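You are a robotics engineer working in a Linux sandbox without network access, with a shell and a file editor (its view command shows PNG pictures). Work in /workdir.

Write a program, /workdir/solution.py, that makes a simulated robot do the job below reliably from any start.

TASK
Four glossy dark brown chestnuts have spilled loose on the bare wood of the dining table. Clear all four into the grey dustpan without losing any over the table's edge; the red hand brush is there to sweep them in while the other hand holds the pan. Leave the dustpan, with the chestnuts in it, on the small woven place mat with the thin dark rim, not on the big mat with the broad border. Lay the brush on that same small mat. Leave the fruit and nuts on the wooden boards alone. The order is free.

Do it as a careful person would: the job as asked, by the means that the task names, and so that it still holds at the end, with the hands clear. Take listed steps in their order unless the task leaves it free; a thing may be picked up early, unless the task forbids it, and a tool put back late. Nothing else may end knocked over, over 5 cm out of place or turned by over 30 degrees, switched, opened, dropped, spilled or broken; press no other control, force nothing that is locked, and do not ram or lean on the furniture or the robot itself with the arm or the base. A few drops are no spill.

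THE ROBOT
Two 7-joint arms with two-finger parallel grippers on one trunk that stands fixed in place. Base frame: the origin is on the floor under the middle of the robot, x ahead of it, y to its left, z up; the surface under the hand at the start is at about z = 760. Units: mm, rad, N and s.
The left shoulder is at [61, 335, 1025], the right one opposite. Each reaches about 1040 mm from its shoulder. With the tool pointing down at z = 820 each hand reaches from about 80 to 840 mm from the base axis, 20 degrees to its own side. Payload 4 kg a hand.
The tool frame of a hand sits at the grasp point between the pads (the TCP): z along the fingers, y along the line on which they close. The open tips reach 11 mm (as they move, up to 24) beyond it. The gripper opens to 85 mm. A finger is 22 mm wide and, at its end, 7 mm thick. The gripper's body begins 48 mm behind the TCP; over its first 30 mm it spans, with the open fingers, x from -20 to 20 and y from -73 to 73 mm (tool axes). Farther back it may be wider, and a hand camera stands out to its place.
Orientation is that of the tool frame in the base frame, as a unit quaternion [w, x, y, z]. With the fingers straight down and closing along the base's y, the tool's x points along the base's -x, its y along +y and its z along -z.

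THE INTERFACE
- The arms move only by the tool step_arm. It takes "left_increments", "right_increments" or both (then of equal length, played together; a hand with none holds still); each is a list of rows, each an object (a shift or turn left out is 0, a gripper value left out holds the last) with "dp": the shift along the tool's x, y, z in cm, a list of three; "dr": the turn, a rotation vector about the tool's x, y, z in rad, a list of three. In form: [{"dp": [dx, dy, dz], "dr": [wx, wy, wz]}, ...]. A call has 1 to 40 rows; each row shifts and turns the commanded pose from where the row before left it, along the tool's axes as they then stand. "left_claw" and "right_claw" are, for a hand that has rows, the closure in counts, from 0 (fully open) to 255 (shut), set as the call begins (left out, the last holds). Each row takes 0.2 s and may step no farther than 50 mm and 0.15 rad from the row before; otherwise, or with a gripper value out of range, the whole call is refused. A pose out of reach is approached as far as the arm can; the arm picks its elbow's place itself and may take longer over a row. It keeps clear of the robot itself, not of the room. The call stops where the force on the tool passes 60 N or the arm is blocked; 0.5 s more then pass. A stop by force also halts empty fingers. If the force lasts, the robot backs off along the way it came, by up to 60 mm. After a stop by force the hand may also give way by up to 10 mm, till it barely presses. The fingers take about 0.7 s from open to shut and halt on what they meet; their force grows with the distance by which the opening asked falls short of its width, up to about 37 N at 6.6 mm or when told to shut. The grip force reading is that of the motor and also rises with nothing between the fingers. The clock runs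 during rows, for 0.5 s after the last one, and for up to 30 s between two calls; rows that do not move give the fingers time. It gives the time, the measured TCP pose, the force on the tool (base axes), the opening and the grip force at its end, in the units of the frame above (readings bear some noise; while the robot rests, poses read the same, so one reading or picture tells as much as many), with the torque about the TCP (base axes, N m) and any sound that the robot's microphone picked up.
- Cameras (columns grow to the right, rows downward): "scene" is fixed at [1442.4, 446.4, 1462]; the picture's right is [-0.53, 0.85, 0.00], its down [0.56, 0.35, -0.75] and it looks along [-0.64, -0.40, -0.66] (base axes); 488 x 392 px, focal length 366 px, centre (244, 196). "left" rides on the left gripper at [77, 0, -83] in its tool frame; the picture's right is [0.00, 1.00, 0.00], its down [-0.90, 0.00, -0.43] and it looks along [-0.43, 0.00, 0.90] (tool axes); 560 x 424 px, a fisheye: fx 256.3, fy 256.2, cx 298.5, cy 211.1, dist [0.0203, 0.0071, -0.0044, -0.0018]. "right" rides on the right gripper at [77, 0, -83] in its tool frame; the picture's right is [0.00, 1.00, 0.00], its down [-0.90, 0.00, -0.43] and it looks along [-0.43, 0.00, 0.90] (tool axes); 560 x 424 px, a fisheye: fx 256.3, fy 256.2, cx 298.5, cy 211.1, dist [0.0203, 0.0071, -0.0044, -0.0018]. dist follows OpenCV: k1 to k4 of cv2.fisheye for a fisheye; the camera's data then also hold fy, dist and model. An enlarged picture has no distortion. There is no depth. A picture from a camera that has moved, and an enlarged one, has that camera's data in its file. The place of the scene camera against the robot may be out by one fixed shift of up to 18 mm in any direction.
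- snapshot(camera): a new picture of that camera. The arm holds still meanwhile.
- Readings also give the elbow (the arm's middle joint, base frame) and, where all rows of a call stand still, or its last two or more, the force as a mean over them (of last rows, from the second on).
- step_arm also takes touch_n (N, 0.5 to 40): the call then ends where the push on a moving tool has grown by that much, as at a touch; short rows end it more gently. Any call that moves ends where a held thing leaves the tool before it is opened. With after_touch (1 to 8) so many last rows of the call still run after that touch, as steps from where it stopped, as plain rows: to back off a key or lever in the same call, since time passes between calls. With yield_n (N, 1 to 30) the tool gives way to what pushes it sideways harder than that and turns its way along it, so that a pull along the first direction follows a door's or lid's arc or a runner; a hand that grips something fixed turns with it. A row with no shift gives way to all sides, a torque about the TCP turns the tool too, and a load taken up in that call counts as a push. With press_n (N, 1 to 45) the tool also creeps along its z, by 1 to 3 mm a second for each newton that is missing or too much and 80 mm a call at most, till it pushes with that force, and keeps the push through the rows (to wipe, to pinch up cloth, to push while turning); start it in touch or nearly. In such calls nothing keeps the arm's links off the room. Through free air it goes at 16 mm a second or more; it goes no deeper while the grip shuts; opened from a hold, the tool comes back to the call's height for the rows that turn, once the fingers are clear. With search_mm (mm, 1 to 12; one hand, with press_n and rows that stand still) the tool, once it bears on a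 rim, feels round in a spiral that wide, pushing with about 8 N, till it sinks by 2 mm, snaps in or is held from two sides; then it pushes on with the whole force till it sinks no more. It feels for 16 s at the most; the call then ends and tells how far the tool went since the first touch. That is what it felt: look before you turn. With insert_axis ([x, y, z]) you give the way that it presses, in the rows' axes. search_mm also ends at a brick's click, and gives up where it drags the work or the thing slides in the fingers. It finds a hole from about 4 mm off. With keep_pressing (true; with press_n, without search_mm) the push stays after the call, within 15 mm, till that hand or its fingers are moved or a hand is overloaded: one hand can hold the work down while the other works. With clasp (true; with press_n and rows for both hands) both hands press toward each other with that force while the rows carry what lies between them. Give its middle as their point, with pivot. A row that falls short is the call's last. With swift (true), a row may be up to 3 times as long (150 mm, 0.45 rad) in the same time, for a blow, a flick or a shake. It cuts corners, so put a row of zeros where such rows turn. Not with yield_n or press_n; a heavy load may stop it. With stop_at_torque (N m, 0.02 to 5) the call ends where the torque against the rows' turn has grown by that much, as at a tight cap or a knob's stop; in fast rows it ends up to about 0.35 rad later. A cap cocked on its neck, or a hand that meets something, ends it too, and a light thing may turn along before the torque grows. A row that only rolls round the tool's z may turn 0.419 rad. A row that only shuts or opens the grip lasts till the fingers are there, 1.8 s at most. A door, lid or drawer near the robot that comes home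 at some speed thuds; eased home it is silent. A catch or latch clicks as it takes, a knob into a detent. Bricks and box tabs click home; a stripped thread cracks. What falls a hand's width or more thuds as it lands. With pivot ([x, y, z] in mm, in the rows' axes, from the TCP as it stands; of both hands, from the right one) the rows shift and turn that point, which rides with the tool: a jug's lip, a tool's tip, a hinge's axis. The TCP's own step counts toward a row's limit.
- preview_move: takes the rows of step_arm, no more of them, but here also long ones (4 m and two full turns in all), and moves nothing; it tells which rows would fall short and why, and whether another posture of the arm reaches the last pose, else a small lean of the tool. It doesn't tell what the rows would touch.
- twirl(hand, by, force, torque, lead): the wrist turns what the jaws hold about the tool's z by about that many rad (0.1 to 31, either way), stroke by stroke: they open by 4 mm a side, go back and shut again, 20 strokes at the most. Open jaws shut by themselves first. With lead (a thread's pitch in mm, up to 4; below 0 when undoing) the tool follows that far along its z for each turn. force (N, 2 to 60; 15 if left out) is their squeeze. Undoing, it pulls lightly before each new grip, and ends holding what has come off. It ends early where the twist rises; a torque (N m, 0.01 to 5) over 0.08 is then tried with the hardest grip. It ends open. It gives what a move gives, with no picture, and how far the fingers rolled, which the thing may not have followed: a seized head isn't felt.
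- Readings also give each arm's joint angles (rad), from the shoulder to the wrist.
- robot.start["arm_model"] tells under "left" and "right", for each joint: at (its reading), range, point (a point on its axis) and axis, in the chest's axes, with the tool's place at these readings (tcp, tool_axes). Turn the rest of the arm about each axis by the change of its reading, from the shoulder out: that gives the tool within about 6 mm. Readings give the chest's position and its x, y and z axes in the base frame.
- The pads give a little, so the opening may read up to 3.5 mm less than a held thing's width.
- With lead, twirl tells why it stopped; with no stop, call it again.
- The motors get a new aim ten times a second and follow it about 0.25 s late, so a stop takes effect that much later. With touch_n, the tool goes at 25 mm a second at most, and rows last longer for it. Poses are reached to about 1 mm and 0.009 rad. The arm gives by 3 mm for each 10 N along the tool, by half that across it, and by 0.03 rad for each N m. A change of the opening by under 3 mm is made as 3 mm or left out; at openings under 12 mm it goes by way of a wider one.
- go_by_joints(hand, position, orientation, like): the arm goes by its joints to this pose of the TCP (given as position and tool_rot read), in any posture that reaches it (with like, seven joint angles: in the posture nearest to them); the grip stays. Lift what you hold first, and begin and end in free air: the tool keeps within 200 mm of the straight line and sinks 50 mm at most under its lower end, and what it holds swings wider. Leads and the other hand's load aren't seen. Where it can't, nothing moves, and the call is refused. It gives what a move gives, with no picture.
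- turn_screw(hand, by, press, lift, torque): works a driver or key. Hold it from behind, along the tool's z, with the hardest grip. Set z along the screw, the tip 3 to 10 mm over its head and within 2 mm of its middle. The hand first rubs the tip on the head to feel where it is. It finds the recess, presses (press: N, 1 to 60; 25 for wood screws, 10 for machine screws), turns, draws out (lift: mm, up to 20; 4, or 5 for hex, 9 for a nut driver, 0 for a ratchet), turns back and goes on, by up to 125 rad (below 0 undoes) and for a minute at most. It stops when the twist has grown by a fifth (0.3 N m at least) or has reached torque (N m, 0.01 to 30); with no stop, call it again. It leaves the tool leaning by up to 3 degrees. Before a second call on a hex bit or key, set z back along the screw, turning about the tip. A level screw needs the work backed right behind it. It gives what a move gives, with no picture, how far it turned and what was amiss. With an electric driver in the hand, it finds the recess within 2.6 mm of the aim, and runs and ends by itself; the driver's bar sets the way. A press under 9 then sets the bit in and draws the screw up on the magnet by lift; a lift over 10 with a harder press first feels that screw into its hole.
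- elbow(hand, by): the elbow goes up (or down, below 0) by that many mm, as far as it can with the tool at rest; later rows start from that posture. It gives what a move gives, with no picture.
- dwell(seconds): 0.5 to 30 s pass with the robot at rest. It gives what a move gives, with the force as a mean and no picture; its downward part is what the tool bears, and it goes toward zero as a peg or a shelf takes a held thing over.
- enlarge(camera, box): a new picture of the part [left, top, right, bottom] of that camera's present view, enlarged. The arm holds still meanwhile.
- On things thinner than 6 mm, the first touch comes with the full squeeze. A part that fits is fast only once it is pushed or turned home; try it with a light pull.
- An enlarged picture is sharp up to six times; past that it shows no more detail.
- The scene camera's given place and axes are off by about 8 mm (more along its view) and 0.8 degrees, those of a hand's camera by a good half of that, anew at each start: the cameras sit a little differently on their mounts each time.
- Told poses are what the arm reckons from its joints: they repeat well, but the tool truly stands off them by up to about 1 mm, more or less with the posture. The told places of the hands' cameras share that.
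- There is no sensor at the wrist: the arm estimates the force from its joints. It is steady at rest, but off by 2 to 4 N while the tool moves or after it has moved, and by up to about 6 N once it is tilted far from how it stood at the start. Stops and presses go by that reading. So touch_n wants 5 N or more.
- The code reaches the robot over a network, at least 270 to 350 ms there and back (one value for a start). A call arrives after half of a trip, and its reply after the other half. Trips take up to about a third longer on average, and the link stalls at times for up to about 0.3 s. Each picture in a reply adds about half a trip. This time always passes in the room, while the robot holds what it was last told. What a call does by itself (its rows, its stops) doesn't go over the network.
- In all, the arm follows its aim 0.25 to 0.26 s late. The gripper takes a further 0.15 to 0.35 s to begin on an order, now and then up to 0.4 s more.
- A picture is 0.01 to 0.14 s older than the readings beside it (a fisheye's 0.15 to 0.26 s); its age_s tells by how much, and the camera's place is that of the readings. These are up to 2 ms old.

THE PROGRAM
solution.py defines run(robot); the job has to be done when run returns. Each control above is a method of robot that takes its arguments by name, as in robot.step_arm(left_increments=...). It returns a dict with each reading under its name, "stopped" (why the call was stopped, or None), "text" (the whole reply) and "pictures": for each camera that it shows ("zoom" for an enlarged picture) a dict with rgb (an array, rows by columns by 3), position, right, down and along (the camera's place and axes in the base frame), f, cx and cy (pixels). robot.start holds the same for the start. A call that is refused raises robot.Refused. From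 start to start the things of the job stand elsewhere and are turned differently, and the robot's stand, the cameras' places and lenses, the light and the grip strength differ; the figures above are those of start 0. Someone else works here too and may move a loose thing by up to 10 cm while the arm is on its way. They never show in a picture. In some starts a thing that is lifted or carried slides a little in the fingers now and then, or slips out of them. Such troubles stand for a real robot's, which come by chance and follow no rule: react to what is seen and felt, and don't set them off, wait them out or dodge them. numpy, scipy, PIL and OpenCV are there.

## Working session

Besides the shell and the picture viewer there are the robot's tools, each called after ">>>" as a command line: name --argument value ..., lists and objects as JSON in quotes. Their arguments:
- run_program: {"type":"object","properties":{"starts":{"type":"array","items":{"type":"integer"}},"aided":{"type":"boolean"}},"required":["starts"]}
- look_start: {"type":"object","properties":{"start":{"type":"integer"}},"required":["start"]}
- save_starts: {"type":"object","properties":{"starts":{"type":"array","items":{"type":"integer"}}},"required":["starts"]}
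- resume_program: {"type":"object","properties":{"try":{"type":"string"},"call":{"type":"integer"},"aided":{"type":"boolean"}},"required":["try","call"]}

Start 0 reads:
time_s: 0.0
left_position: [452.2, 85.6, 1033.9]
left_tool_rot: [0.0, -0.001, 1.0, 0.0]
left_ft_force: [0.0, 0.0, 0.0]
left_wrist_torque: [0.0, 0.0, 0.0]
left_finger_gap: 85.2
left_gripper_force: 0.1
left_joint angles: [0.227, 0.428, -0.504, 1.408, 0.206, 1.356, 2.403]
left_elbow: [229.0, 297.0, 1409.1]
right_position: [480.1, -254.3, 1081.1]
right_tool_rot: [0.0, 0.0, 1.0, 0.0]
right_ft_force: [0.0, 0.0, 0.0]
right_wrist_torque: [0.0, 0.0, 0.0]
right_finger_gap: 85.2
right_gripper_force: 0.0
right_joint angles: [-0.538, 0.504, -1.182, 1.395, 0.464, 1.545, 2.532]
right_elbow: [226.0, -439.1, 1396.1]
chest position: [-0.1, -0.2, 1024.7]
chest axes: [[1.0, 0.0, 0.0], [0.0, 1.0, 0.0], [0.0, 0.0, 1.0]]
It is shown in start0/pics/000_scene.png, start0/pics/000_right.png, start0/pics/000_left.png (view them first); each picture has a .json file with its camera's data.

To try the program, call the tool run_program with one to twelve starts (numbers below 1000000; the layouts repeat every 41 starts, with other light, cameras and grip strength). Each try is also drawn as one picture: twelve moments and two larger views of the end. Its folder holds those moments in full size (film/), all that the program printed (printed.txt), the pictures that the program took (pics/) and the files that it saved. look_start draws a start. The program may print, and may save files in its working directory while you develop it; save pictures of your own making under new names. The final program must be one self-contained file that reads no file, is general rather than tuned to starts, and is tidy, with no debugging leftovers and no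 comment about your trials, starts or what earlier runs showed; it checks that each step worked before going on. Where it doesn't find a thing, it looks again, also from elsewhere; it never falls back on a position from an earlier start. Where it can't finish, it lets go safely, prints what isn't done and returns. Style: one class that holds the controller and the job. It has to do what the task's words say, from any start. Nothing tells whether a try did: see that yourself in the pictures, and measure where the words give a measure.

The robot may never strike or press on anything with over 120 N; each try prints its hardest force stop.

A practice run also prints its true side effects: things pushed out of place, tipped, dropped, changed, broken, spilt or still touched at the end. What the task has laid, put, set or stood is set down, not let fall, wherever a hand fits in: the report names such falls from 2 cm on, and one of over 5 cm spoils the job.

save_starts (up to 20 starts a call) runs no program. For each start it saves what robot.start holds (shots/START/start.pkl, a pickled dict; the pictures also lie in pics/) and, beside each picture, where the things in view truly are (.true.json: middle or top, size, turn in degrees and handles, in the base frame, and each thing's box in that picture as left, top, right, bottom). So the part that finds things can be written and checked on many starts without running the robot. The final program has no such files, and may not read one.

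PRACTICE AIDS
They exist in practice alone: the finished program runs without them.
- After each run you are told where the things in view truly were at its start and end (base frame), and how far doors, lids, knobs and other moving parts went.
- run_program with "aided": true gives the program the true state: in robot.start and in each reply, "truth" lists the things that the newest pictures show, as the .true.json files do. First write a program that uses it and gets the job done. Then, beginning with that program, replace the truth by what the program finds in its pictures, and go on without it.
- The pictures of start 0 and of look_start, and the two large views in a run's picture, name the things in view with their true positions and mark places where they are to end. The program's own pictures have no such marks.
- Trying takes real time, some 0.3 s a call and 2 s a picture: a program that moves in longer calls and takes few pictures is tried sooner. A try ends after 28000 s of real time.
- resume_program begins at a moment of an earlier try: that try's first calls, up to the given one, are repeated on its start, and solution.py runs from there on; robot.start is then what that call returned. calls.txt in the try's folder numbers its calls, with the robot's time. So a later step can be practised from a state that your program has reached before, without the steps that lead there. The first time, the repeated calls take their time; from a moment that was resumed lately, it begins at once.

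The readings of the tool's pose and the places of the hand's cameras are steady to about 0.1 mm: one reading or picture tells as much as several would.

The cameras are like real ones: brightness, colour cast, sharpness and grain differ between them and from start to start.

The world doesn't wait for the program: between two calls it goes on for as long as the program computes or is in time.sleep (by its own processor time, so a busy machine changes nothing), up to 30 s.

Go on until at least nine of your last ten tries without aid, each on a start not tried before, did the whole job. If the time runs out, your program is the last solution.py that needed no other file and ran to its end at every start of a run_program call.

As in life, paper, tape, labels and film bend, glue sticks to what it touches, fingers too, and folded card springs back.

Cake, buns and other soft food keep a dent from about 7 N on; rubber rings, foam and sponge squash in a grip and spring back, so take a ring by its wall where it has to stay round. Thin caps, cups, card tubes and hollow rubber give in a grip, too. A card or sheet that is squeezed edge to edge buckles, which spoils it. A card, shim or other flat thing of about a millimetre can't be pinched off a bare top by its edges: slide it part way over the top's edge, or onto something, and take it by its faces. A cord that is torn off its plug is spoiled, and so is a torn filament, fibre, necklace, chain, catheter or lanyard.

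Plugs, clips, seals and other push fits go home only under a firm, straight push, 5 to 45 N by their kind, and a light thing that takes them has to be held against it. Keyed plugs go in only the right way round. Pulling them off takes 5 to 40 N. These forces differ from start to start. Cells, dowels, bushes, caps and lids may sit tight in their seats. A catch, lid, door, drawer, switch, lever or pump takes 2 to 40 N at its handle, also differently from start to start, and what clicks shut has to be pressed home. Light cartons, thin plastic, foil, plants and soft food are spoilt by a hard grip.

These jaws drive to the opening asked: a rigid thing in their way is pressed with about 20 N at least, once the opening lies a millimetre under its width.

```bash
cd /workdir; ls -laR . | head -50; cat start0/pics/*.json; nproc; free -g; python3 -c "import cv2, scipy, numpy; print(cv2.__version__, scipy.__version__, numpy.__version__)"
```

```text
.:
total 16
drwxr-xr-x  4 agent agent 4096 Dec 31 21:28 .
drwxr-xr-x 22 root  root  4096 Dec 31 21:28 ..
drwxr-xr-x  2 agent agent 4096 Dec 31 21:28 pics
drwxr-xr-x  3 agent agent 4096 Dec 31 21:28 start0

./pics:
total 8
drwxr-xr-x 2 agent agent 4096 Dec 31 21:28 .
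drwxr-xr-x 4 agent agent 4096 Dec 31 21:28 ..

./start0:
total 12
drwxr-xr-x 3 agent agent 4096 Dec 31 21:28 .
drwxr-xr-x 4 agent agent 4096 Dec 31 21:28 ..
drwxr-xr-x 2 agent agent 4096 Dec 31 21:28 pics

./start0/pics:
total 972
drwxr-xr-x 2 agent agent   4096 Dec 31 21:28 .
drwxr-xr-x 3 agent agent   4096 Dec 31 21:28 ..
-rw-r--r-- 1 agent agent    270 Jan  1  1970 000_left.json
-rw-r--r-- 1 agent agent 308787 Jan  1  1970 000_left.png
-rw-r--r-- 1 agent agent    271 Jan  1  1970 000_right.json
-rw-r--r-- 1 agent agent 341905 Jan  1  1970 000_right.png
-rw-r--r-- 1 agent agent    197 Jan  1  1970 000_scene.json
-rw-r--r-- 1 agent agent 319404 Jan  1  1970 000_scene.png
{"position": [375.0, 85.5, 1117.2], "right": [-0.0027, 1.0, -0.0005], "down": [0.9025, 0.0027, 0.4307], "along": [0.4307, 0.0007, -0.9025], "f": 256.3, "cx": 298.5, "cy": 211.1, "fy": 256.2, "dist": [0.0203, 0.0071, -0.0044, -0.0018], "model": "fisheye", "age_s": 0.184}{"position": [403.4, -254.9, 1165.0], "right": [0.0002, 1.0, 0.0006], "down": [0.9025, -0.0004, 0.4308], "along": [0.4308, 0.0006, -0.9025], "f": 256.3, "cx": 298.5, "cy": 211.1, "fy": 256.2, "dist": [0.0203, 0.0071, -0.0044, -0.0018], "model": "fisheye", "age_s": 0.176}{"position": [1442.4, 446.4, 1462.0], "right": [-0.5307, 0.8475, 0.0], "down": [0.5613, 0.3515, -0.7493], "along": [-0.6351, -0.3977, -0.6622], "f": 366.3, "cx": 244.0, "cy": 196.0, "age_s": 0.078}2
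               total        used        free      shared  buff/cache   available
Mem:               3           0           3           0           0           3
Swap:              0           0           0
4.12.0 1.16.1 2.3.5
```

View /workdir/start0/pics/000_scene.png

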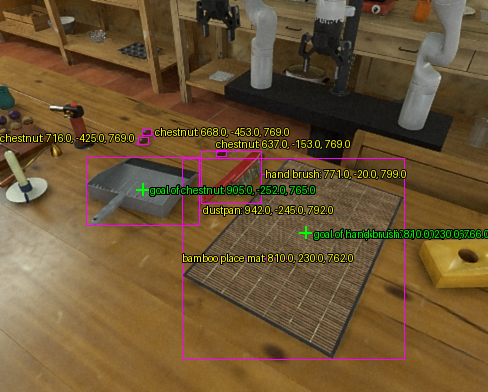

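View /workdir/start0/pics/000_right.png

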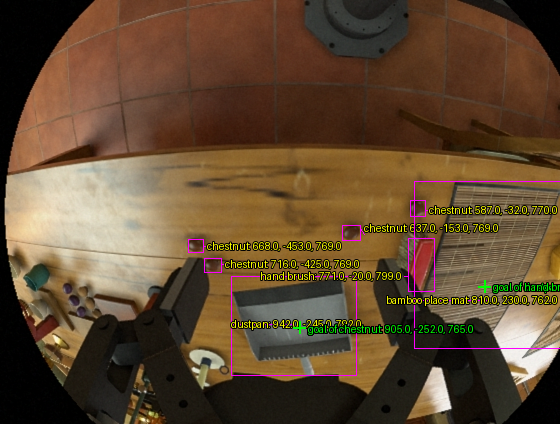

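View /workdir/start0/pics/000_left.png

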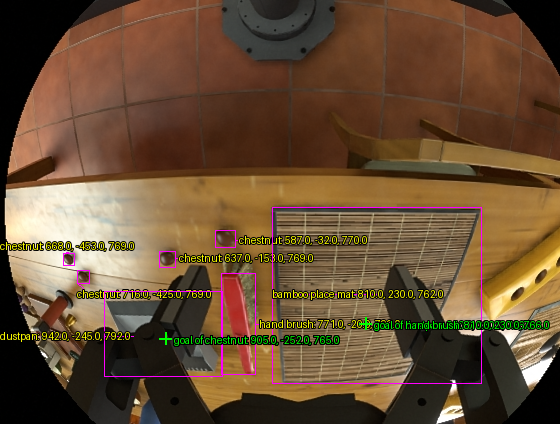

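>>> save_starts --starts '[0,1,2,3,4,5,6,7,8,9,10,11,12,13,14,15,16,17,18,19]'

```text
shots/0: start.pkl, pics/000_scene.true.json, pics/000_right.true.json, pics/000_left.true.json
shots/1: start.pkl, pics/000_scene.true.json, pics/000_right.true.json, pics/000_left.true.json
shots/2: start.pkl, pics/000_scene.true.json, pics/000_right.true.json, pics/000_left.true.json
shots/3: start.pkl, pics/000_scene.true.json, pics/000_right.true.json, pics/000_left.true.json
shots/4: start.pkl, pics/000_scene.true.json, pics/000_right.true.json, pics/000_left.true.json
shots/5: start.pkl, pics/000_scene.true.json, pics/000_right.true.json, pics/000_left.true.json
shots/6: start.pkl, pics/000_scene.true.json, pics/000_right.true.json, pics/000_left.true.json
shots/7: start.pkl, pics/000_scene.true.json, pics/000_right.true.json, pics/000_left.true.json
shots/8: start.pkl, pics/000_scene.true.json, pics/000_right.true.json, pics/000_left.true.json
shots/9: start.pkl, pics/000_scene.true.json, pics/000_right.true.json, pics/000_left.true.json
shots/10: start.pkl, pics/000_scene.true.json, pics/000_right.true.json, pics/000_left.true.json
shots/11: start.pkl, pics/000_scene.true.json, pics/000_right.true.json, pics/000_left.true.json
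shots/12: start.pkl, pics/000_scene.true.json, pics/000_right.true.json, pics/000_left.true.json
shots/13: start.pkl, pics/000_scene.true.json, pics/000_right.true.json, pics/000_left.true.json
shots/14: start.pkl, pics/000_scene.true.json, pics/000_right.true.json, pics/000_left.true.json
shots/15: start.pkl, pics/000_scene.true.json, pics/000_right.true.json, pics/000_left.true.json
shots/16: start.pkl, pics/000_scene.true.json, pics/000_right.true.json, pics/000_left.true.json
shots/17: start.pkl, pics/000_scene.true.json, pics/000_right.true.json, pics/000_left.true.json
shots/18: start.pkl, pics/000_scene.true.json, pics/000_right.true.json, pics/000_left.true.json
shots/19: start.pkl, pics/000_scene.true.json, pics/000_right.true.json, pics/000_left.true.json
```

```bash
cd /workdir; ls shots/0 shots/0/pics; cat shots/0/pics/*.true.json; python3 -c "
import pickle
d=pickle.load(open('shots/0/start.pkl','rb'))
for k,v in d.items():
    if k=='pictures':
        for c,p in v.items(): print(c,{a:(b if a!='rgb' else b.shape) for a,b in p.items()})
    else: print(k,v)
"
```

```text
shots/0:
pics
start.pkl

shots/0/pics:
000_left.json
000_left.png
000_left.true.json
000_right.json
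000_right.png
000_right.true.json
000_scene.json
000_scene.png
000_scene.true.json
{"time_s": 0.0, "things": [{"name": "chestnut", "centre": [637.0, -153.0, 769.0], "size": [34.0, 30.0, 19.0], "yaw": -53.0, "tilt": 0, "foot_top_z": [760.0, 779.0], "box": [159, 251, 175, 267]}, {"name": "dustpan", "top": [905.0, -252.0, 765.0], "size": [143.0, 202.0], "yaw": -169.0}, {"name": "chestnut", "centre": [587.0, -32.0, 770.0], "size": [35.0, 31.0, 19.0], "yaw": 48.0, "tilt": 0, "foot_top_z": [760.0, 779.0], "box": [215, 230, 235, 247]}, {"name": "chestnut", "centre": [716.0, -425.0, 769.0], "size": [34.0, 30.0, 19.0], "yaw": 94.0, "tilt": 0, "foot_top_z": [760.0, 779.0], "box": [77, 270, 89, 283]}, {"name": "chestnut", "centre": [668.0, -453.0, 769.0], "size": [34.0, 30.0, 19.0], "yaw": 105.0, "tilt": 0, "foot_top_z": [760.0, 779.0], "box": [63, 253, 74, 265]}, {"name": "dustpan", "centre": [942.0, -245.0, 792.0], "size": [343.0, 245.0, 64.0], "yaw": -169.0, "tilt": 0, "foot_top_z": [760.0, 824.0], "handles": [[1058.0, -221.0, 809.0]], "box": [104, 291, 222, 376]}, {"name": "bamboo place mat", "centre": [810.0, 230.0, 762.0], "size": [370.0, 550.0, 3.0], "yaw": 90.0, "tilt": 0, "foot_top_z": [760.0, 763.0], "box": [272, 207, 481, 383]}, {"name": "hand brush", "centre": [771.0, -20.0, 799.0], "size": [284.0, 36.0, 78.0], "yaw": -180.0, "tilt": 0, "foot_top_z": [760.0, 838.0], "handles": [[856.0, -20.0, 823.0]], "box": [221, 273, 255, 374]}]}{"time_s": 0.0, "things": [{"name": "chestnut", "centre": [637.0, -153.0, 769.0], "size": [34.0, 30.0, 19.0], "yaw": -53.0, "tilt": 0, "foot_top_z": [760.0, 779.0], "box": [342, 225, 360, 240]}, {"name": "dustpan", "top": [905.0, -252.0, 765.0], "size": [143.0, 202.0], "yaw": -169.0}, {"name": "chestnut", "centre": [587.0, -32.0, 770.0], "size":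 [35.0, 31.0, 19.0], "yaw": 48.0, "tilt": 0, "foot_top_z": [760.0, 779.0], "box": [410, 200, 425, 216]}, {"name": "chestnut", "centre": [716.0, -425.0, 769.0], "size": [34.0, 30.0, 19.0], "yaw": 94.0, "tilt": 0, "foot_top_z": [760.0, 779.0], "box": [204, 258, 221, 272]}, {"name": "chestnut", "centre": [668.0, -453.0, 769.0], "size": [34.0, 30.0, 19.0], "yaw": 105.0, "tilt": 0, "foot_top_z": [760.0, 779.0], "box": [188, 239, 203, 252]}, {"name": "dustpan", "centre": [942.0, -245.0, 792.0], "size": [343.0, 245.0, 64.0], "yaw": -169.0, "tilt": 0, "foot_top_z": [760.0, 824.0], "handles": [[1058.0, -221.0, 809.0]], "box": [231, 276, 356, 375]}, {"name": "bamboo place mat", "centre": [810.0, 230.0, 762.0], "size": [370.0, 550.0, 3.0], "yaw": 90.0, "tilt": 0, "foot_top_z": [760.0, 763.0], "box": [414, 181, 561, 348]}, {"name": "hand brush", "centre": [771.0, -20.0, 799.0], "size": [284.0, 36.0, 78.0], "yaw": -180.0, "tilt": 0, "foot_top_z": [760.0, 838.0], "handles": [[856.0, -20.0, 823.0]], "box": [408, 238, 434, 291]}]}{"time_s": 0.0, "things": [{"name": "chestnut", "centre": [637.0, -153.0, 769.0], "size": [34.0, 30.0, 19.0], "yaw": -53.0, "tilt": 0, "foot_top_z": [760.0, 779.0], "box": [216, 150, 226, 156]}, {"name": "dustpan", "top": [905.0, -252.0, 765.0], "size": [143.0, 202.0], "yaw": -169.0}, {"name": "chestnut", "centre": [587.0, -32.0, 770.0], "size": [35.0, 31.0, 19.0], "yaw": 48.0, "tilt": 0, "foot_top_z": [760.0, 779.0]}, {"name": "chestnut", "centre": [716.0, -425.0, 769.0], "size": [34.0, 30.0, 19.0], "yaw": 94.0, "tilt": 0, "foot_top_z": [760.0, 779.0], "box": [138, 137, 148, 144]}, {"name": "chestnut", "centre": [668.0, -453.0, 769.0], "size": [34.0, 30.0, 19.0], "yaw": 105.0, "tilt": 0, "foot_top_z": [760.0, 779.0], "box": [142, 129, 151, 135]}, {"name": "dustpan",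 "centre": [942.0, -245.0, 792.0], "size": [343.0, 245.0, 64.0], "yaw": -169.0, "tilt": 0, "foot_top_z": [760.0, 824.0], "handles": [[1058.0, -221.0, 809.0]], "box": [86, 157, 199, 225]}, {"name": "bamboo place mat", "centre": [810.0, 230.0, 762.0], "size": [370.0, 550.0, 3.0], "yaw": 90.0, "tilt": 0, "foot_top_z": [760.0, 763.0], "box": [182, 158, 404, 359]}, {"name": "hand brush", "centre": [771.0, -20.0, 799.0], "size": [284.0, 36.0, 78.0], "yaw": -180.0, "tilt": 0, "foot_top_z": [760.0, 838.0], "handles": [[856.0, -20.0, 823.0]], "box": [201, 151, 261, 203]}]}stopped None
text time_s: 0.0
left_position: [452.2, 85.6, 1033.9]
left_tool_rot: [0.0, -0.001, 1.0, 0.0]
left_ft_force: [0.0, 0.0, 0.0]
left_wrist_torque: [0.0, 0.0, 0.0]
left_finger_gap: 85.2
left_gripper_force: 0.1
left_joint angles: [0.227, 0.428, -0.504, 1.408, 0.206, 1.356, 2.403]
left_elbow: [229.0, 297.0, 1409.1]
right_position: [480.1, -254.3, 1081.1]
right_tool_rot: [0.0, 0.0, 1.0, 0.0]
right_ft_force: [0.0, 0.0, 0.0]
right_wrist_torque: [0.0, 0.0, 0.0]
right_finger_gap: 85.2
right_gripper_force: 0.0
right_joint angles: [-0.538, 0.504, -1.182, 1.395, 0.464, 1.545, 2.532]
right_elbow: [226.0, -439.1, 1396.1]
chest position: [-0.1, -0.2, 1024.7]
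chest axes: [[1.0, 0.0, 0.0], [0.0, 1.0, 0.0], [0.0, 0.0, 1.0]]
time_s 0.0
left_position [452.2, 85.6, 1033.9]
left_tool_rot [0.0, -0.001, 1.0, 0.0]
left_ft_force [0.0, 0.0, 0.0]
left_wrist_torque [0.0, 0.0, 0.0]
left_finger_gap 85.2
left_gripper_force 0.1
left_joint angles [0.227, 0.428, -0.504, 1.408, 0.206, 1.356, 2.403]
left_elbow [229.0, 297.0, 1409.1]
right_position [480.1, -254.3, 1081.1]
right_tool_rot [0.0, 0.0, 1.0, 0.0]
right_ft_force [0.0, 0.0, 0.0]
right_wrist_torque [0.0, 0.0, 0.0]
right_finger_gap 85.2
right_gripper_force 0.0
right_joint angles [-0.538, 0.504, -1.182, 1.395, 0.464, 1.545, 2.532]
right_elbow [226.0, -439.1, 1396.1]
chest position [-0.1, -0.2, 1024.7]
chest axes [[1.0, 0.0, 0.0], [0.0, 1.0, 0.0], [0.0, 0.0, 1.0]]
scene {'position': array([1442.4,  446.4, 1462. ]), 'right': array([-0.5307,  0.8475,  0.    ]), 'down': array([ 0.5613,  0.3515, -0.7493]), 'along': array([-0.6351, -0.3977, -0.6622]), 'f': 366.3, 'cx': 244.0, 'cy': 196.0, 'age_s': 0.078, 'rgb': (392, 488, 3)}
right {'position': array([ 403.4, -254.9, 1165. ]), 'right': array([2.e-04, 1.e+00, 6.e-04]), 'down': array([ 9.025e-01, -4.000e-04,  4.308e-01]), 'along': array([ 4.308e-01,  6.000e-04, -9.025e-01]), 'f': 256.3, 'cx': 298.5, 'cy': 211.1, 'fy': 256.2, 'dist': array([ 0.0203,  0.0071, -0.0044, -0.0018]), 'model': 'fisheye', 'age_s': 0.176, 'rgb': (424, 560, 3)}
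left {'position': array([ 375. ,   85.5, 1117.2]), 'right': array([-2.7e-03,  1.0e+00, -5.0e-04]), 'down': array([0.9025, 0.0027, 0.4307]), 'along': array([ 4.307e-01,  7.000e-04, -9.025e-01]), 'f': 256.3, 'cx': 298.5, 'cy': 211.1, 'fy': 256.2, 'dist': array([ 0.0203,  0.0071, -0.0044, -0.0018]), 'model': 'fisheye', 'age_s': 0.184, 'rgb': (424, 560, 3)}
arm_model {'left': {'at': [0.22742, 0.42795, -0.50423, 1.40866, 0.20647, 1.35664, 2.40245], 'range': [[-3.05433, 3.05433], [-2.19911, 2.19911], [-3.05433, 3.05433], [0.03491, 2.53073], [-3.05433, 3.05433], [-2.04204, 2.04204], [-3.05433, 3.05433]], 'point': [[60.0, 330.0, -128.4], [61.2, 335.2, 0.0], [147.7, 321.8, 191.4], [228.8, 297.3, 384.1], [375.7, 155.6, 341.2], [452.2, 85.8, 318.8], [452.2, 85.6, 151.3]], 'axis': [[0.0, 0.0, -1.0], [0.2254, 0.9743, 0.0], [0.4044, -0.0936, 0.9098], [0.6256, 0.7539, -0.2006], [0.7237, -0.6569, -0.2117], [0.6721, 0.7405, -0.0003], [0.0004, -0.0008, -1.0]], 'slides': [False, False, False, False, False, False, False], 'tcp': [452.2, 85.5, 9.3], 'tool_axes': [[-1.0, -0.0021, -0.0004], [-0.0021, 1.0, -0.0008], [0.0004, -0.0008, -1.0]]}, 'right': {'at': [-0.53669, 0.50492, -1.18194, 1.39382, 0.46426, 1.54374, 2.5316], 'range': [[-3.05433, 3.05433], [-2.19911, 2.19911], [-3.05433, 3.05433], [0.03491, 2.53073], [-3.05433, 3.05433], [-2.04204, 2.04204], [-3.05433, 3.05433]], 'point': [[60.0, -330.0, -128.4], [57.3, -334.6, 0.0], [141.4, -392.1, 184.1], [225.7, -439.4, 371.1], [393.3, -315.5, 368.5], [480.1, -254.7, 365.6], [480.0, -254.5, 198.2]], 'axis': [[0.0, 0.0, 1.0], [0.5113, 0.8594, 0.0], [-0.4157, 0.2473, -0.8752], [-0.5021, 0.74, 0.4476], [-0.8197, -0.5722, 0.0265], [-0.5724, 0.82, 0.0], [-0.0004, -0.0003, 1.0]], 'slides': [False, False, False, False, False, False, False], 'tcp': [480.1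, -254.5, 56.1], 'tool_axes': [[-1.0, 0.0006, -0.0004], [0.0006, 1.0, 0.0003], [0.0004, 0.0003, -1.0]]}}
```

```bash
cd /workdir; mkdir -p tmp; cat > tools_montage.py <<'E'
import sys,cv2,numpy as np
def montage(files,cols,out,scale=1.0,labels=None):
    ims=[cv2.imread(f) if isinstance(f,str) else f for f in files]
    if scale!=1: ims=[cv2.resize(i,None,fx=scale,fy=scale,interpolation=cv2.INTER_AREA if scale<1 else cv2.INTER_CUBIC) for i in ims]
    h=max(i.shape[0] for i in ims); w=max(i.shape[1] for i in ims)
    rows=(len(ims)+cols-1)//cols
    M=np.zeros((rows*h,cols*w,3),np.uint8)
    for k,i in enumerate(ims):
        r,c=divmod(k,cols); M[r*h:r*h+i.shape[0],c*w:c*w+i.shape[1]]=i
        if labels: cv2.putText(M,str(labels[k]),(c*w+4,r*h+16),0,0.55,(0,255,255),2)
    cv2.imwrite(out,M)
E
python3 -c "
from tools_montage import *
montage([f'shots/{i}/pics/000_scene.png' for i in range(12)],4,'tmp/m1.png',labels=list(range(12)))
montage([f'shots/{i}/pics/000_right.png' for i in range(9)],3,'tmp/m2.png',labels=list(range(12)))
"
python3 - <<'E'
import json,pickle
for s in range(20):
    T={}
    things=[]
    for c in ['scene','left','right']:
        for t in json.load(open(f'shots/{s}/pics/000_{c}.true.json'))['things']:
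            k=(t['name'],tuple(t.get('centre',t.get('top'))))
            T[k]=t
    d=pickle.load(open(f'shots/{s}/start.pkl','rb'))
    print('==',s,d['left_position'],d['right_position'],d['chest position'],d['pictures']['scene']['position'])
    for k,t in sorted(T.items()):
        if 'centre' in t: print('  ',t['name'],t['centre'],t['size'],t['yaw'],t['tilt'],t.get('handles',''))
E
```

```text
== 0 [452.2, 85.6, 1033.9] [480.1, -254.3, 1081.1] [-0.1, -0.2, 1024.7] [1442.4  446.4 1462. ]
   bamboo place mat [810.0, 230.0, 762.0] [370.0, 550.0, 3.0] 90.0 0 
   chestnut [587.0, -32.0, 770.0] [35.0, 31.0, 19.0] 48.0 0 
   chestnut [637.0, -153.0, 769.0] [34.0, 30.0, 19.0] -53.0 0 
   chestnut [668.0, -453.0, 769.0] [34.0, 30.0, 19.0] 105.0 0 
   chestnut [716.0, -425.0, 769.0] [34.0, 30.0, 19.0] 94.0 0 
   dustpan [942.0, -245.0, 792.0] [343.0, 245.0, 64.0] -169.0 0 [[1058.0, -221.0, 809.0]]
   hand brush [771.0, -20.0, 799.0] [284.0, 36.0, 78.0] -180.0 0 [[856.0, -20.0, 823.0]]
== 1 [505.2, 199.5, 1042.2] [451.8, -302.8, 1082.0] [0.1, 0.1, 1024.6] [1443.1 -212.2 1627.4]
   bamboo place mat [860.0, 280.0, 762.0] [370.0, 550.0, 3.0] 90.0 0 
   chestnut [600.0, -79.0, 769.0] [34.0, 30.0, 19.0] 177.0 0 
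   chestnut [639.0, -375.0, 769.0] [34.0, 30.0, 19.0] -8.0 0 
   chestnut [697.0, -284.0, 770.0] [35.0, 31.0, 19.0] -85.0 0 
   chestnut [761.0, -72.0, 769.0] [34.0, 30.0, 19.0] -90.0 0 
   dustpan [995.0, -205.0, 792.0] [343.0, 245.0, 64.0] -171.0 0 [[1112.0, -187.0, 809.0]]
   hand brush [776.0, 30.0, 799.0] [284.0, 36.0, 78.0] -167.0 0 [[859.0, 49.0, 823.0]]
== 2 [453.0, 80.6, 1033.3] [534.8, -369.9, 1016.9] [-0.2, 0.1, 1024.8] [ 846.9  849.8 1514. ]
   bamboo place mat [810.0, 280.0, 762.0] [370.0, 550.0, 3.0] 90.0 0 
   chestnut [548.0, -110.0, 769.0] [34.0, 30.0, 19.0] 146.0 0 
   chestnut [568.0, -314.0, 770.0] [35.0, 31.0, 19.0] 13.0 0 
   chestnut [571.0, -448.0, 769.0] [34.0, 30.0, 19.0] -131.0 0 
   chestnut [574.0, -258.0, 769.0] [34.0, 30.0, 19.0] -44.0 0 
   cook's torch [838.0, -562.0, 832.0] [68.0, 114.0, 144.0] 20.0 0 [[830.0, -540.0, 820.0]]
   dustpan [878.0, -213.0, 792.0] [343.0, 245.0, 64.0] 11.0 0 [[762.0, -237.0, 809.0]]
   hand brush [655.0, 19.0, 799.0] [284.0, 36.0, 78.0] 2.0 0 [[571.0, 16.0, 823.0]]Traceback (most recent call last):
  File "<stdin>", line 12, in <module>
KeyError: 'size'
```

View /workdir/tmp/m1.png

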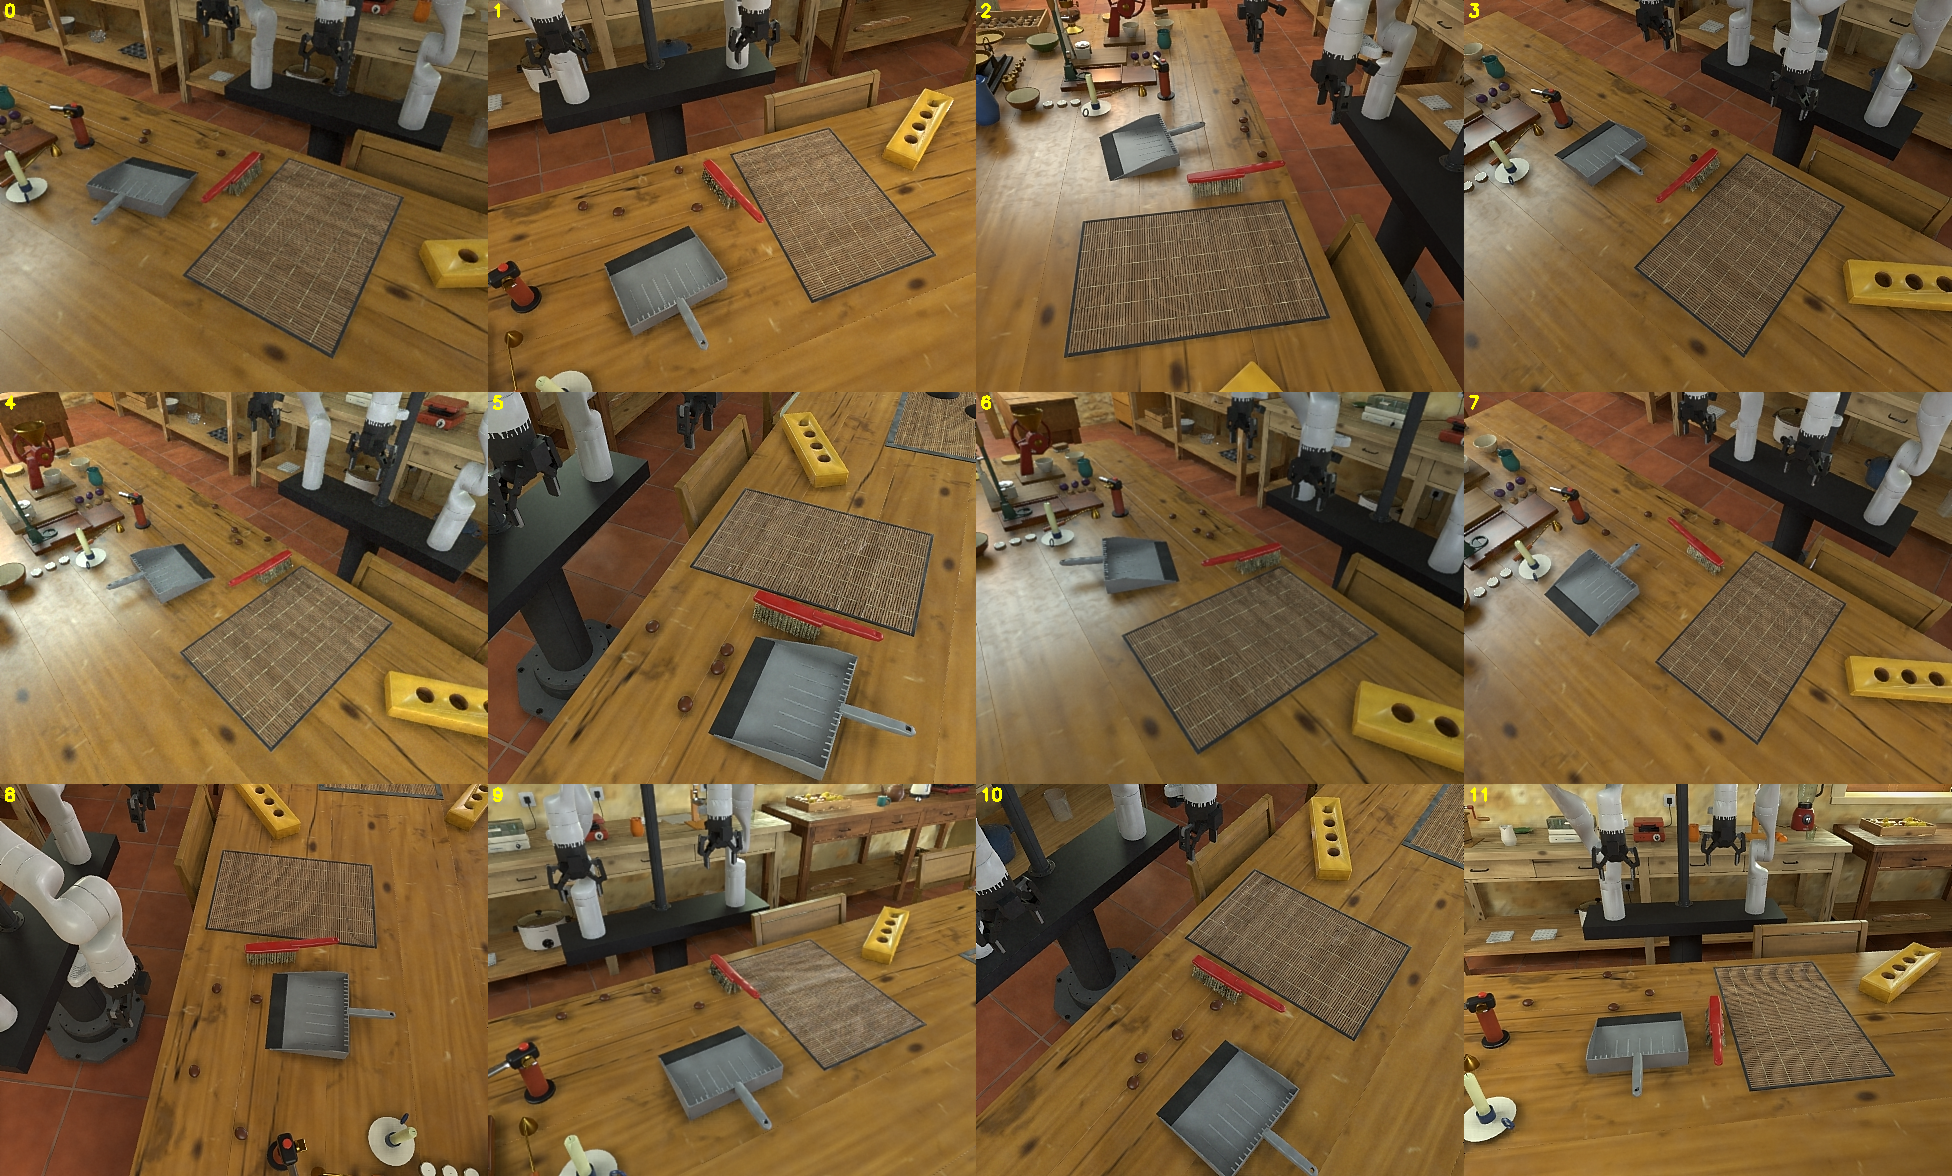

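```bash
cd /workdir; cat > tools_truth.py <<'E'
import json,pickle,sys
def truth(s):
    T={}
    for c in ['scene','left','right']:
        for t in json.load(open(f'shots/{s}/pics/000_{c}.true.json'))['things']:
            k=(t['name'],tuple(t.get('centre',t.get('top',[0]))))
            T[k]=t
    return [t for k,t in sorted(T.items())]
if __name__=='__main__':
  for s in map(int,sys.argv[1:]):
    d=pickle.load(open(f'shots/{s}/start.pkl','rb'))
    print('==',s,d['left_position'],d['right_position'],d['pictures']['scene']['position'])
    ch=[]
    for t in truth(s):
        if t['name']=='chestnut': ch.append([int(x) for x in t['centre'][:2]]); continue
        if 'centre' in t: print('  ',t['name'],[int(x) for x in t['centre']],t.get('yaw'),t.get('handles','') if t['name'] in('dustpan','hand brush') else t.get('size'))
    print('   ch',ch)
E
python3 tools_truth.py $(seq 0 19)
```

```text
== 0 [452.2, 85.6, 1033.9] [480.1, -254.3, 1081.1] [1442.4  446.4 1462. ]
   bamboo place mat [810, 230, 762] 90.0 [370.0, 550.0, 3.0]
   dustpan [942, -245, 792] -169.0 [[1058.0, -221.0, 809.0]]
   hand brush [771, -20, 799] -180.0 [[856.0, -20.0, 823.0]]
   ch [[587, -32], [637, -153], [668, -453], [716, -425]]
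== 1 [505.2, 199.5, 1042.2] [451.8, -302.8, 1082.0] [1443.1 -212.2 1627.4]
   bamboo place mat [860, 280, 762] 90.0 [370.0, 550.0, 3.0]
   dustpan [995, -205, 792] -171.0 [[1112.0, -187.0, 809.0]]
   hand brush [776, 30, 799] -167.0 [[859.0, 49.0, 823.0]]
   ch [[600, -79], [639, -375], [697, -284], [761, -72]]
== 2 [453.0, 80.6, 1033.3] [534.8, -369.9, 1016.9] [ 846.9  849.8 1514. ]
   bamboo place mat [810, 280, 762] 90.0 [370.0, 550.0, 3.0]
   cook's torch [838, -562, 832] 20.0 [68.0, 114.0, 144.0]
   dustpan [878, -213, 792] 11.0 [[762.0, -237.0, 809.0]]
   hand brush [655, 19, 799] 2.0 [[571.0, 16.0, 823.0]]
   torch gas valve [855, -531, 887] None None
   torch spark button [827, -532, 908] None None
   ch [[548, -110], [568, -314], [571, -448], [574, -258]]
== 3 [521.5, 153.0, 1000.2] [507.7, -367.4, 1014.4] [1268.1  451.1 1634.6]
   bamboo place mat [810, 230, 762] 90.0 [370.0, 550.0, 3.0]
   cook's torch [838, -612, 832] 20.0 [68.0, 114.0, 144.0]
   dustpan [844, -306, 792] -93.0 [[850.0, -188.0, 809.0]]
   hand brush [771, -20, 799] -180.0 [[856.0, -20.0, 823.0]]
   torch gas valve [855, -581, 887] None None
   ch [[511, -320], [530, -99], [574, -197], [672, -82]]
== 4 [443.8, 121.1, 1108.8] [441.0, -318.1, 1104.5] [1331.5  556.7 1560.9]
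   bamboo place mat [860, 230, 762] 90.0 [370.0, 550.0, 3.0]
   dustpan [1011, -268, 792] 173.0 [[1129.0, -282.0, 809.0]]
   hand brush [749, -6, 799] 177.0 [[833.0, -10.0, 823.0]]
   ch [[570, -479], [570, -147], [626, -284], [666, -212]]
== 5 [510.9, 186.0, 1044.8] [406.2, -216.1, 1096.3] [ 954.7 -645.8 1547.8]
   bamboo place mat [810, 230, 762] 90.0 [370.0, 550.0, 3.0]
   dustpan [938, -210, 792] 180.0 [[1057.0, -210.0, 809.0]]
   hand brush [878, -30, 799] 176.0 [[962.0, -37.0, 823.0]]
   ch [[549, -160], [703, -299], [726, -152], [727, -200]]
== 6 [533.4, 103.1, 1011.7] [441.9, -315.7, 1042.4] [1236.5  686.2 1419.9]
   bamboo place mat [810, 230, 762] 90.0 [370.0, 550.0, 3.0]
   dustpan [974, -238, 792] 162.0 [[1087.0, -275.0, 809.0]]
   hand brush [655, -10, 799] 173.0 [[739.0, -21.0, 823.0]]
   ch [[554, -401], [630, -234], [651, -293], [671, -441]]
== 7 [449.2, 99.2, 1078.2] [459.9, -291.1, 1053.3] [1246.   373.7 1693.3]
   bamboo place mat [810, 230, 762] 90.0 [370.0, 550.0, 3.0]
   dustpan [975, -286, 792] -2.0 [[857.0, -281.0, 809.0]]
   hand brush [676, -135, 799] 82.0 [[664.0, -219.0, 823.0]]
   ch [[513, -154], [545, -284], [651, -392], [823, -451]]
== 8 [439.4, 136.0, 1097.1] [515.5, -356.8, 1005.8] [ 783.8 -711.9 1775.5]
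   bamboo place mat [860, 230, 762] 90.0 [370.0, 550.0, 3.0]
   dustpan [988, -210, 792] 180.0 [[1107.0, -210.0, 809.0]]
   hand brush [863, -18, 799] -168.0 [[946.0, -1.0, 823.0]]
   torch spark button [877, -582, 908] None None
   ch [[640, -419], [658, -168], [778, -187], [780, -555]]
== 9 [454.9, 68.4, 1093.2] [482.2, -368.5, 1077.2] [1527.9 -440.1 1479.9]
   bamboo place mat [810, 230, 762] 90.0 [370.0, 550.0, 3.0]
   dustpan [1013, -184, 792] -179.0 [[1131.0, -181.0, 809.0]]
   hand brush [687, -3, 799] -178.0 [[771.0, 1.0, 823.0]]
   torch spark button [827, -582, 908] None None
   ch [[547, -381], [577, -512], [585, -229], [717, -136]]
== 10 [517.6, 165.3, 1003.6] [440.0, -319.2, 1072.4] [1059.1 -499.9 1678.8]
   bamboo place mat [810, 230, 762] 90.0 [370.0, 550.0, 3.0]
   dustpan [985, -277, 792] 176.0 [[1103.0, -286.0, 809.0]]
   hand brush [771, -20, 799] -180.0 [[856.0, -20.0, 823.0]]
   ch [[690, -307], [717, -364], [721, -207], [749, -83]]
== 11 [450.5, 89.5, 1095.2] [478.6, -257.7, 1064.5] [1689.1 -153.3 1461.5]
   bamboo place mat [860, 230, 762] 90.0 [370.0, 550.0, 3.0]
   dustpan [988, -210, 792] 180.0 [[1107.0, -210.0, 809.0]]
   hand brush [965, -8, 799] 173.0 [[1049.0, -18.0, 823.0]]
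   ch [[599, -319], [721, -180], [729, -544], [783, -287]]
== 12 [443.4, 121.4, 1088.8] [474.2, -264.9, 1056.6] [1538.1 -374.  1461.4]
   bamboo place mat [810, 230, 762] 90.0 [370.0, 550.0, 3.0]
   dustpan [938, -210, 792] 180.0 [[1057.0, -210.0, 809.0]]
   hand brush [640, 5, 799] 3.0 [[556.0, 0.0, 823.0]]
   ch [[571, -397], [616, -140], [714, -305], [809, -486]]
== 13 [531.3, 112.3, 1028.1] [469.2, -273.9, 1038.5] [1533.3 -168.7 2060.8]
   bamboo place mat [810, 280, 762] 90.0 [370.0, 550.0, 3.0]
   dustpan [995, -157, 792] 97.0 [[1010.0, -275.0, 809.0]]
   hand brush [584, 1, 799] 155.0 [[661.0, -35.0, 823.0]]
   ch [[563, -182], [641, -224], [698, -257], [708, -514]]
== 14 [451.0, 89.4, 1070.0] [521.7, -428.9, 1055.0] [1035.5 -625.4 1707.9]
   bamboo place mat [810, 230, 762] 90.0 [370.0, 550.0, 3.0]
   cook's torch [838, -612, 832] 20.0 [68.0, 114.0, 144.0]
   dustpan [992, -207, 792] 166.0 [[1107.0, -235.0, 809.0]]
   hand brush [725, -144, 799] 91.0 [[727.0, -228.0, 823.0]]
   torch gas valve [855, -581, 887] None None
   torch spark button [827, -582, 908] None None
   ch [[546, -221], [550, -330], [636, -495], [655, -287]]
== 15 [532.1, 109.7, 1011.0] [460.2, -425.5, 1041.9] [1447.6 -168.7 1655.7]
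   bamboo place mat [810, 230, 762] 90.0 [370.0, 550.0, 3.0]
   dustpan [875, -244, 792] -2.0 [[757.0, -240.0, 809.0]]
   hand brush [673, -30, 799] -8.0 [[589.0, -18.0, 823.0]]
   torch spark button [827, -582, 908] None None
   ch [[549, -520], [600, -428], [638, -280], [677, -461]]
== 16 [526.6, 132.1, 1020.0] [518.0, -354.4, 1020.3] [1349.  -333.2 1599.5]
   bamboo place mat [810, 230, 762] 90.0 [370.0, 550.0, 3.0]
   cook's torch [838, -612, 832] 20.0 [68.0, 114.0, 144.0]
   dustpan [938, -210, 792] 180.0 [[1057.0, -210.0, 809.0]]
   hand brush [771, -20, 799] -180.0 [[856.0, -20.0, 823.0]]
   torch gas valve [855, -581, 887] None None
   torch spark button [827, -582, 908] None None
   ch [[670, -372], [673, -132], [688, -315], [736, -158]]
== 17 [372.9, -49.8, 1002.1] [417.1, -572.2, 1002.0] [1386.7 -382.2 1955. ]
   bamboo place mat [771, -374, 762] 45.0 [370.0, 550.0, 3.0]
   dustpan [629, -876, 792] 114.0 [[677.0, -984.0, 809.0]]
   hand brush [373, -470, 799] 57.0 [[327.0, -541.0, 823.0]]
   ch [[262, -636], [265, -457], [300, -827], [505, -605]]
== 18 [431.5, 159.4, 1106.9] [446.5, -310.1, 1065.9] [1007.8  742.7 1546.3]
   bamboo place mat [810, 230, 762] 90.0 [370.0, 550.0, 3.0]
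   dustpan [980, -245, 792] -179.0 [[1098.0, -242.0, 809.0]]
   hand brush [672, 1, 799] -172.0 [[756.0, 13.0, 823.0]]
   ch [[513, -245], [530, -116], [584, -267], [675, -149]]
== 19 [375.5, -18.3, 1048.3] [499.3, -556.8, 1028.5] [ 1166.4 -1008.6  1535.6]
   bamboo place mat [877, -269, 762] 45.0 [370.0, 550.0, 3.0]
   cook's torch [301, -884, 832] -25.0 [68.0, 114.0, 144.0]
   dustpan [779, -798, 792] 120.0 [[839.0, -900.0, 809.0]]
   hand brush [541, -516, 799] -165.0 [[623.0, -494.0, 823.0]]
   torch gas valve [335, -874, 887] None None
   torch spark button [315, -855, 908] None None
   ch [[262, -507], [348, -683], [439, -320], [515, -329]]
```

View /workdir/tmp/m2.png

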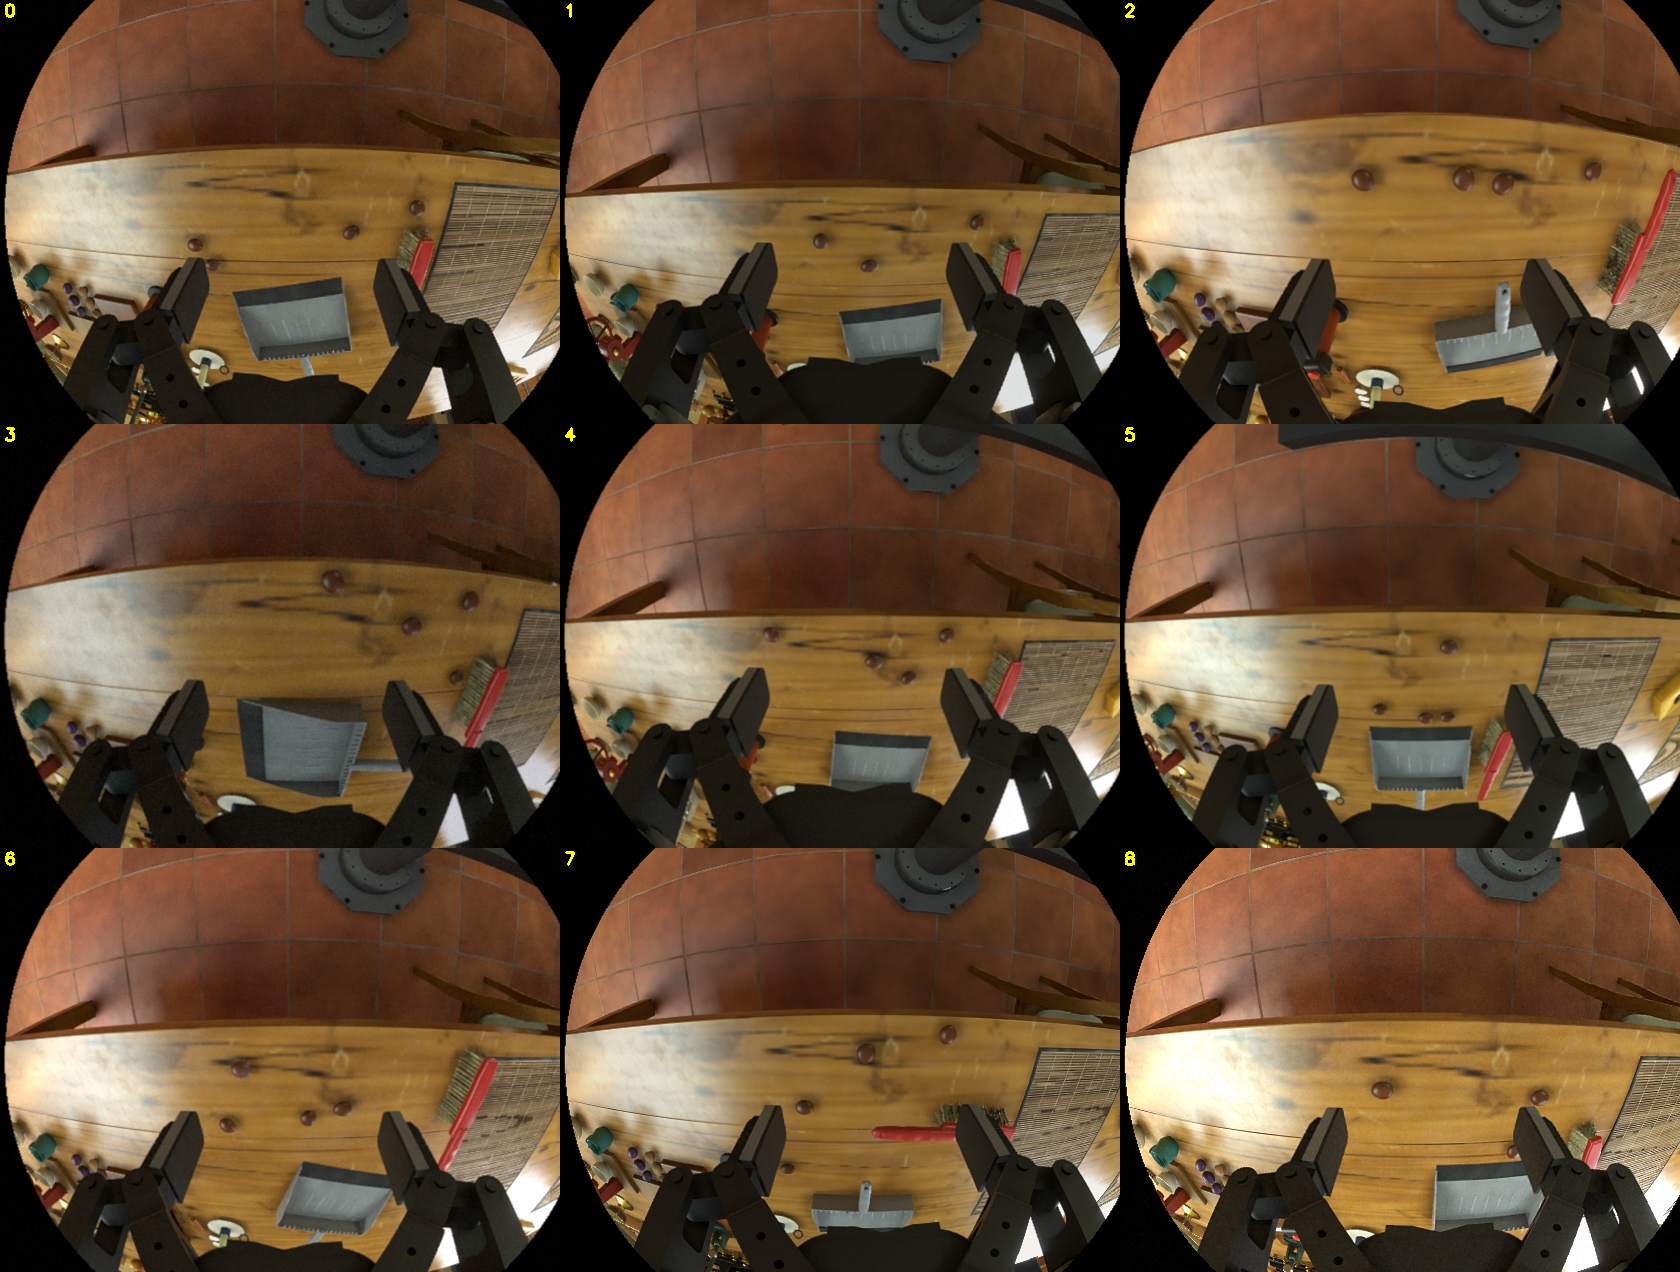

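>>> save_starts --starts '[20,21,22,23,24,25,26,27,28,29,30,31,32,33,34,35,36,37,38,39]'

```text
shots/20: start.pkl, pics/000_scene.true.json, pics/000_right.true.json, pics/000_left.true.json
shots/21: start.pkl, pics/000_scene.true.json, pics/000_right.true.json, pics/000_left.true.json
shots/22: start.pkl, pics/000_scene.true.json, pics/000_right.true.json, pics/000_left.true.json
shots/23: start.pkl, pics/000_scene.true.json, pics/000_right.true.json, pics/000_left.true.json
shots/24: start.pkl, pics/000_scene.true.json, pics/000_right.true.json, pics/000_left.true.json
shots/25: start.pkl, pics/000_scene.true.json, pics/000_right.true.json, pics/000_left.true.json
shots/26: start.pkl, pics/000_scene.true.json, pics/000_right.true.json, pics/000_left.true.json
shots/27: start.pkl, pics/000_scene.true.json, pics/000_right.true.json, pics/000_left.true.json
shots/28: start.pkl, pics/000_scene.true.json, pics/000_right.true.json, pics/000_left.true.json
shots/29: start.pkl, pics/000_scene.true.json, pics/000_right.true.json, pics/000_left.true.json
shots/30: start.pkl, pics/000_scene.true.json, pics/000_right.true.json, pics/000_left.true.json
shots/31: start.pkl, pics/000_scene.true.json, pics/000_right.true.json, pics/000_left.true.json
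shots/32: start.pkl, pics/000_scene.true.json, pics/000_right.true.json, pics/000_left.true.json
shots/33: start.pkl, pics/000_scene.true.json, pics/000_right.true.json, pics/000_left.true.json
shots/34: start.pkl, pics/000_scene.true.json, pics/000_right.true.json, pics/000_left.true.json
shots/35: start.pkl, pics/000_scene.true.json, pics/000_right.true.json, pics/000_left.true.json
shots/36: start.pkl, pics/000_scene.true.json, pics/000_right.true.json, pics/000_left.true.json
shots/37: start.pkl, pics/000_scene.true.json, pics/000_right.true.json, pics/000_left.true.json
shots/38: start.pkl, pics/000_scene.true.json, pics/000_right.true.json, pics/000_left.true.json
shots/39: start.pkl, pics/000_scene.true.json, pics/000_right.true.json, pics/000_left.true.json
```

>>> save_starts --starts '[40,41,58,60]'

```text
shots/40: start.pkl, pics/000_scene.true.json, pics/000_right.true.json, pics/000_left.true.json
shots/41: start.pkl, pics/000_scene.true.json, pics/000_right.true.json, pics/000_left.true.json
shots/58: start.pkl, pics/000_scene.true.json, pics/000_right.true.json, pics/000_left.true.json
shots/60: start.pkl, pics/000_scene.true.json, pics/000_right.true.json, pics/000_left.true.json
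```

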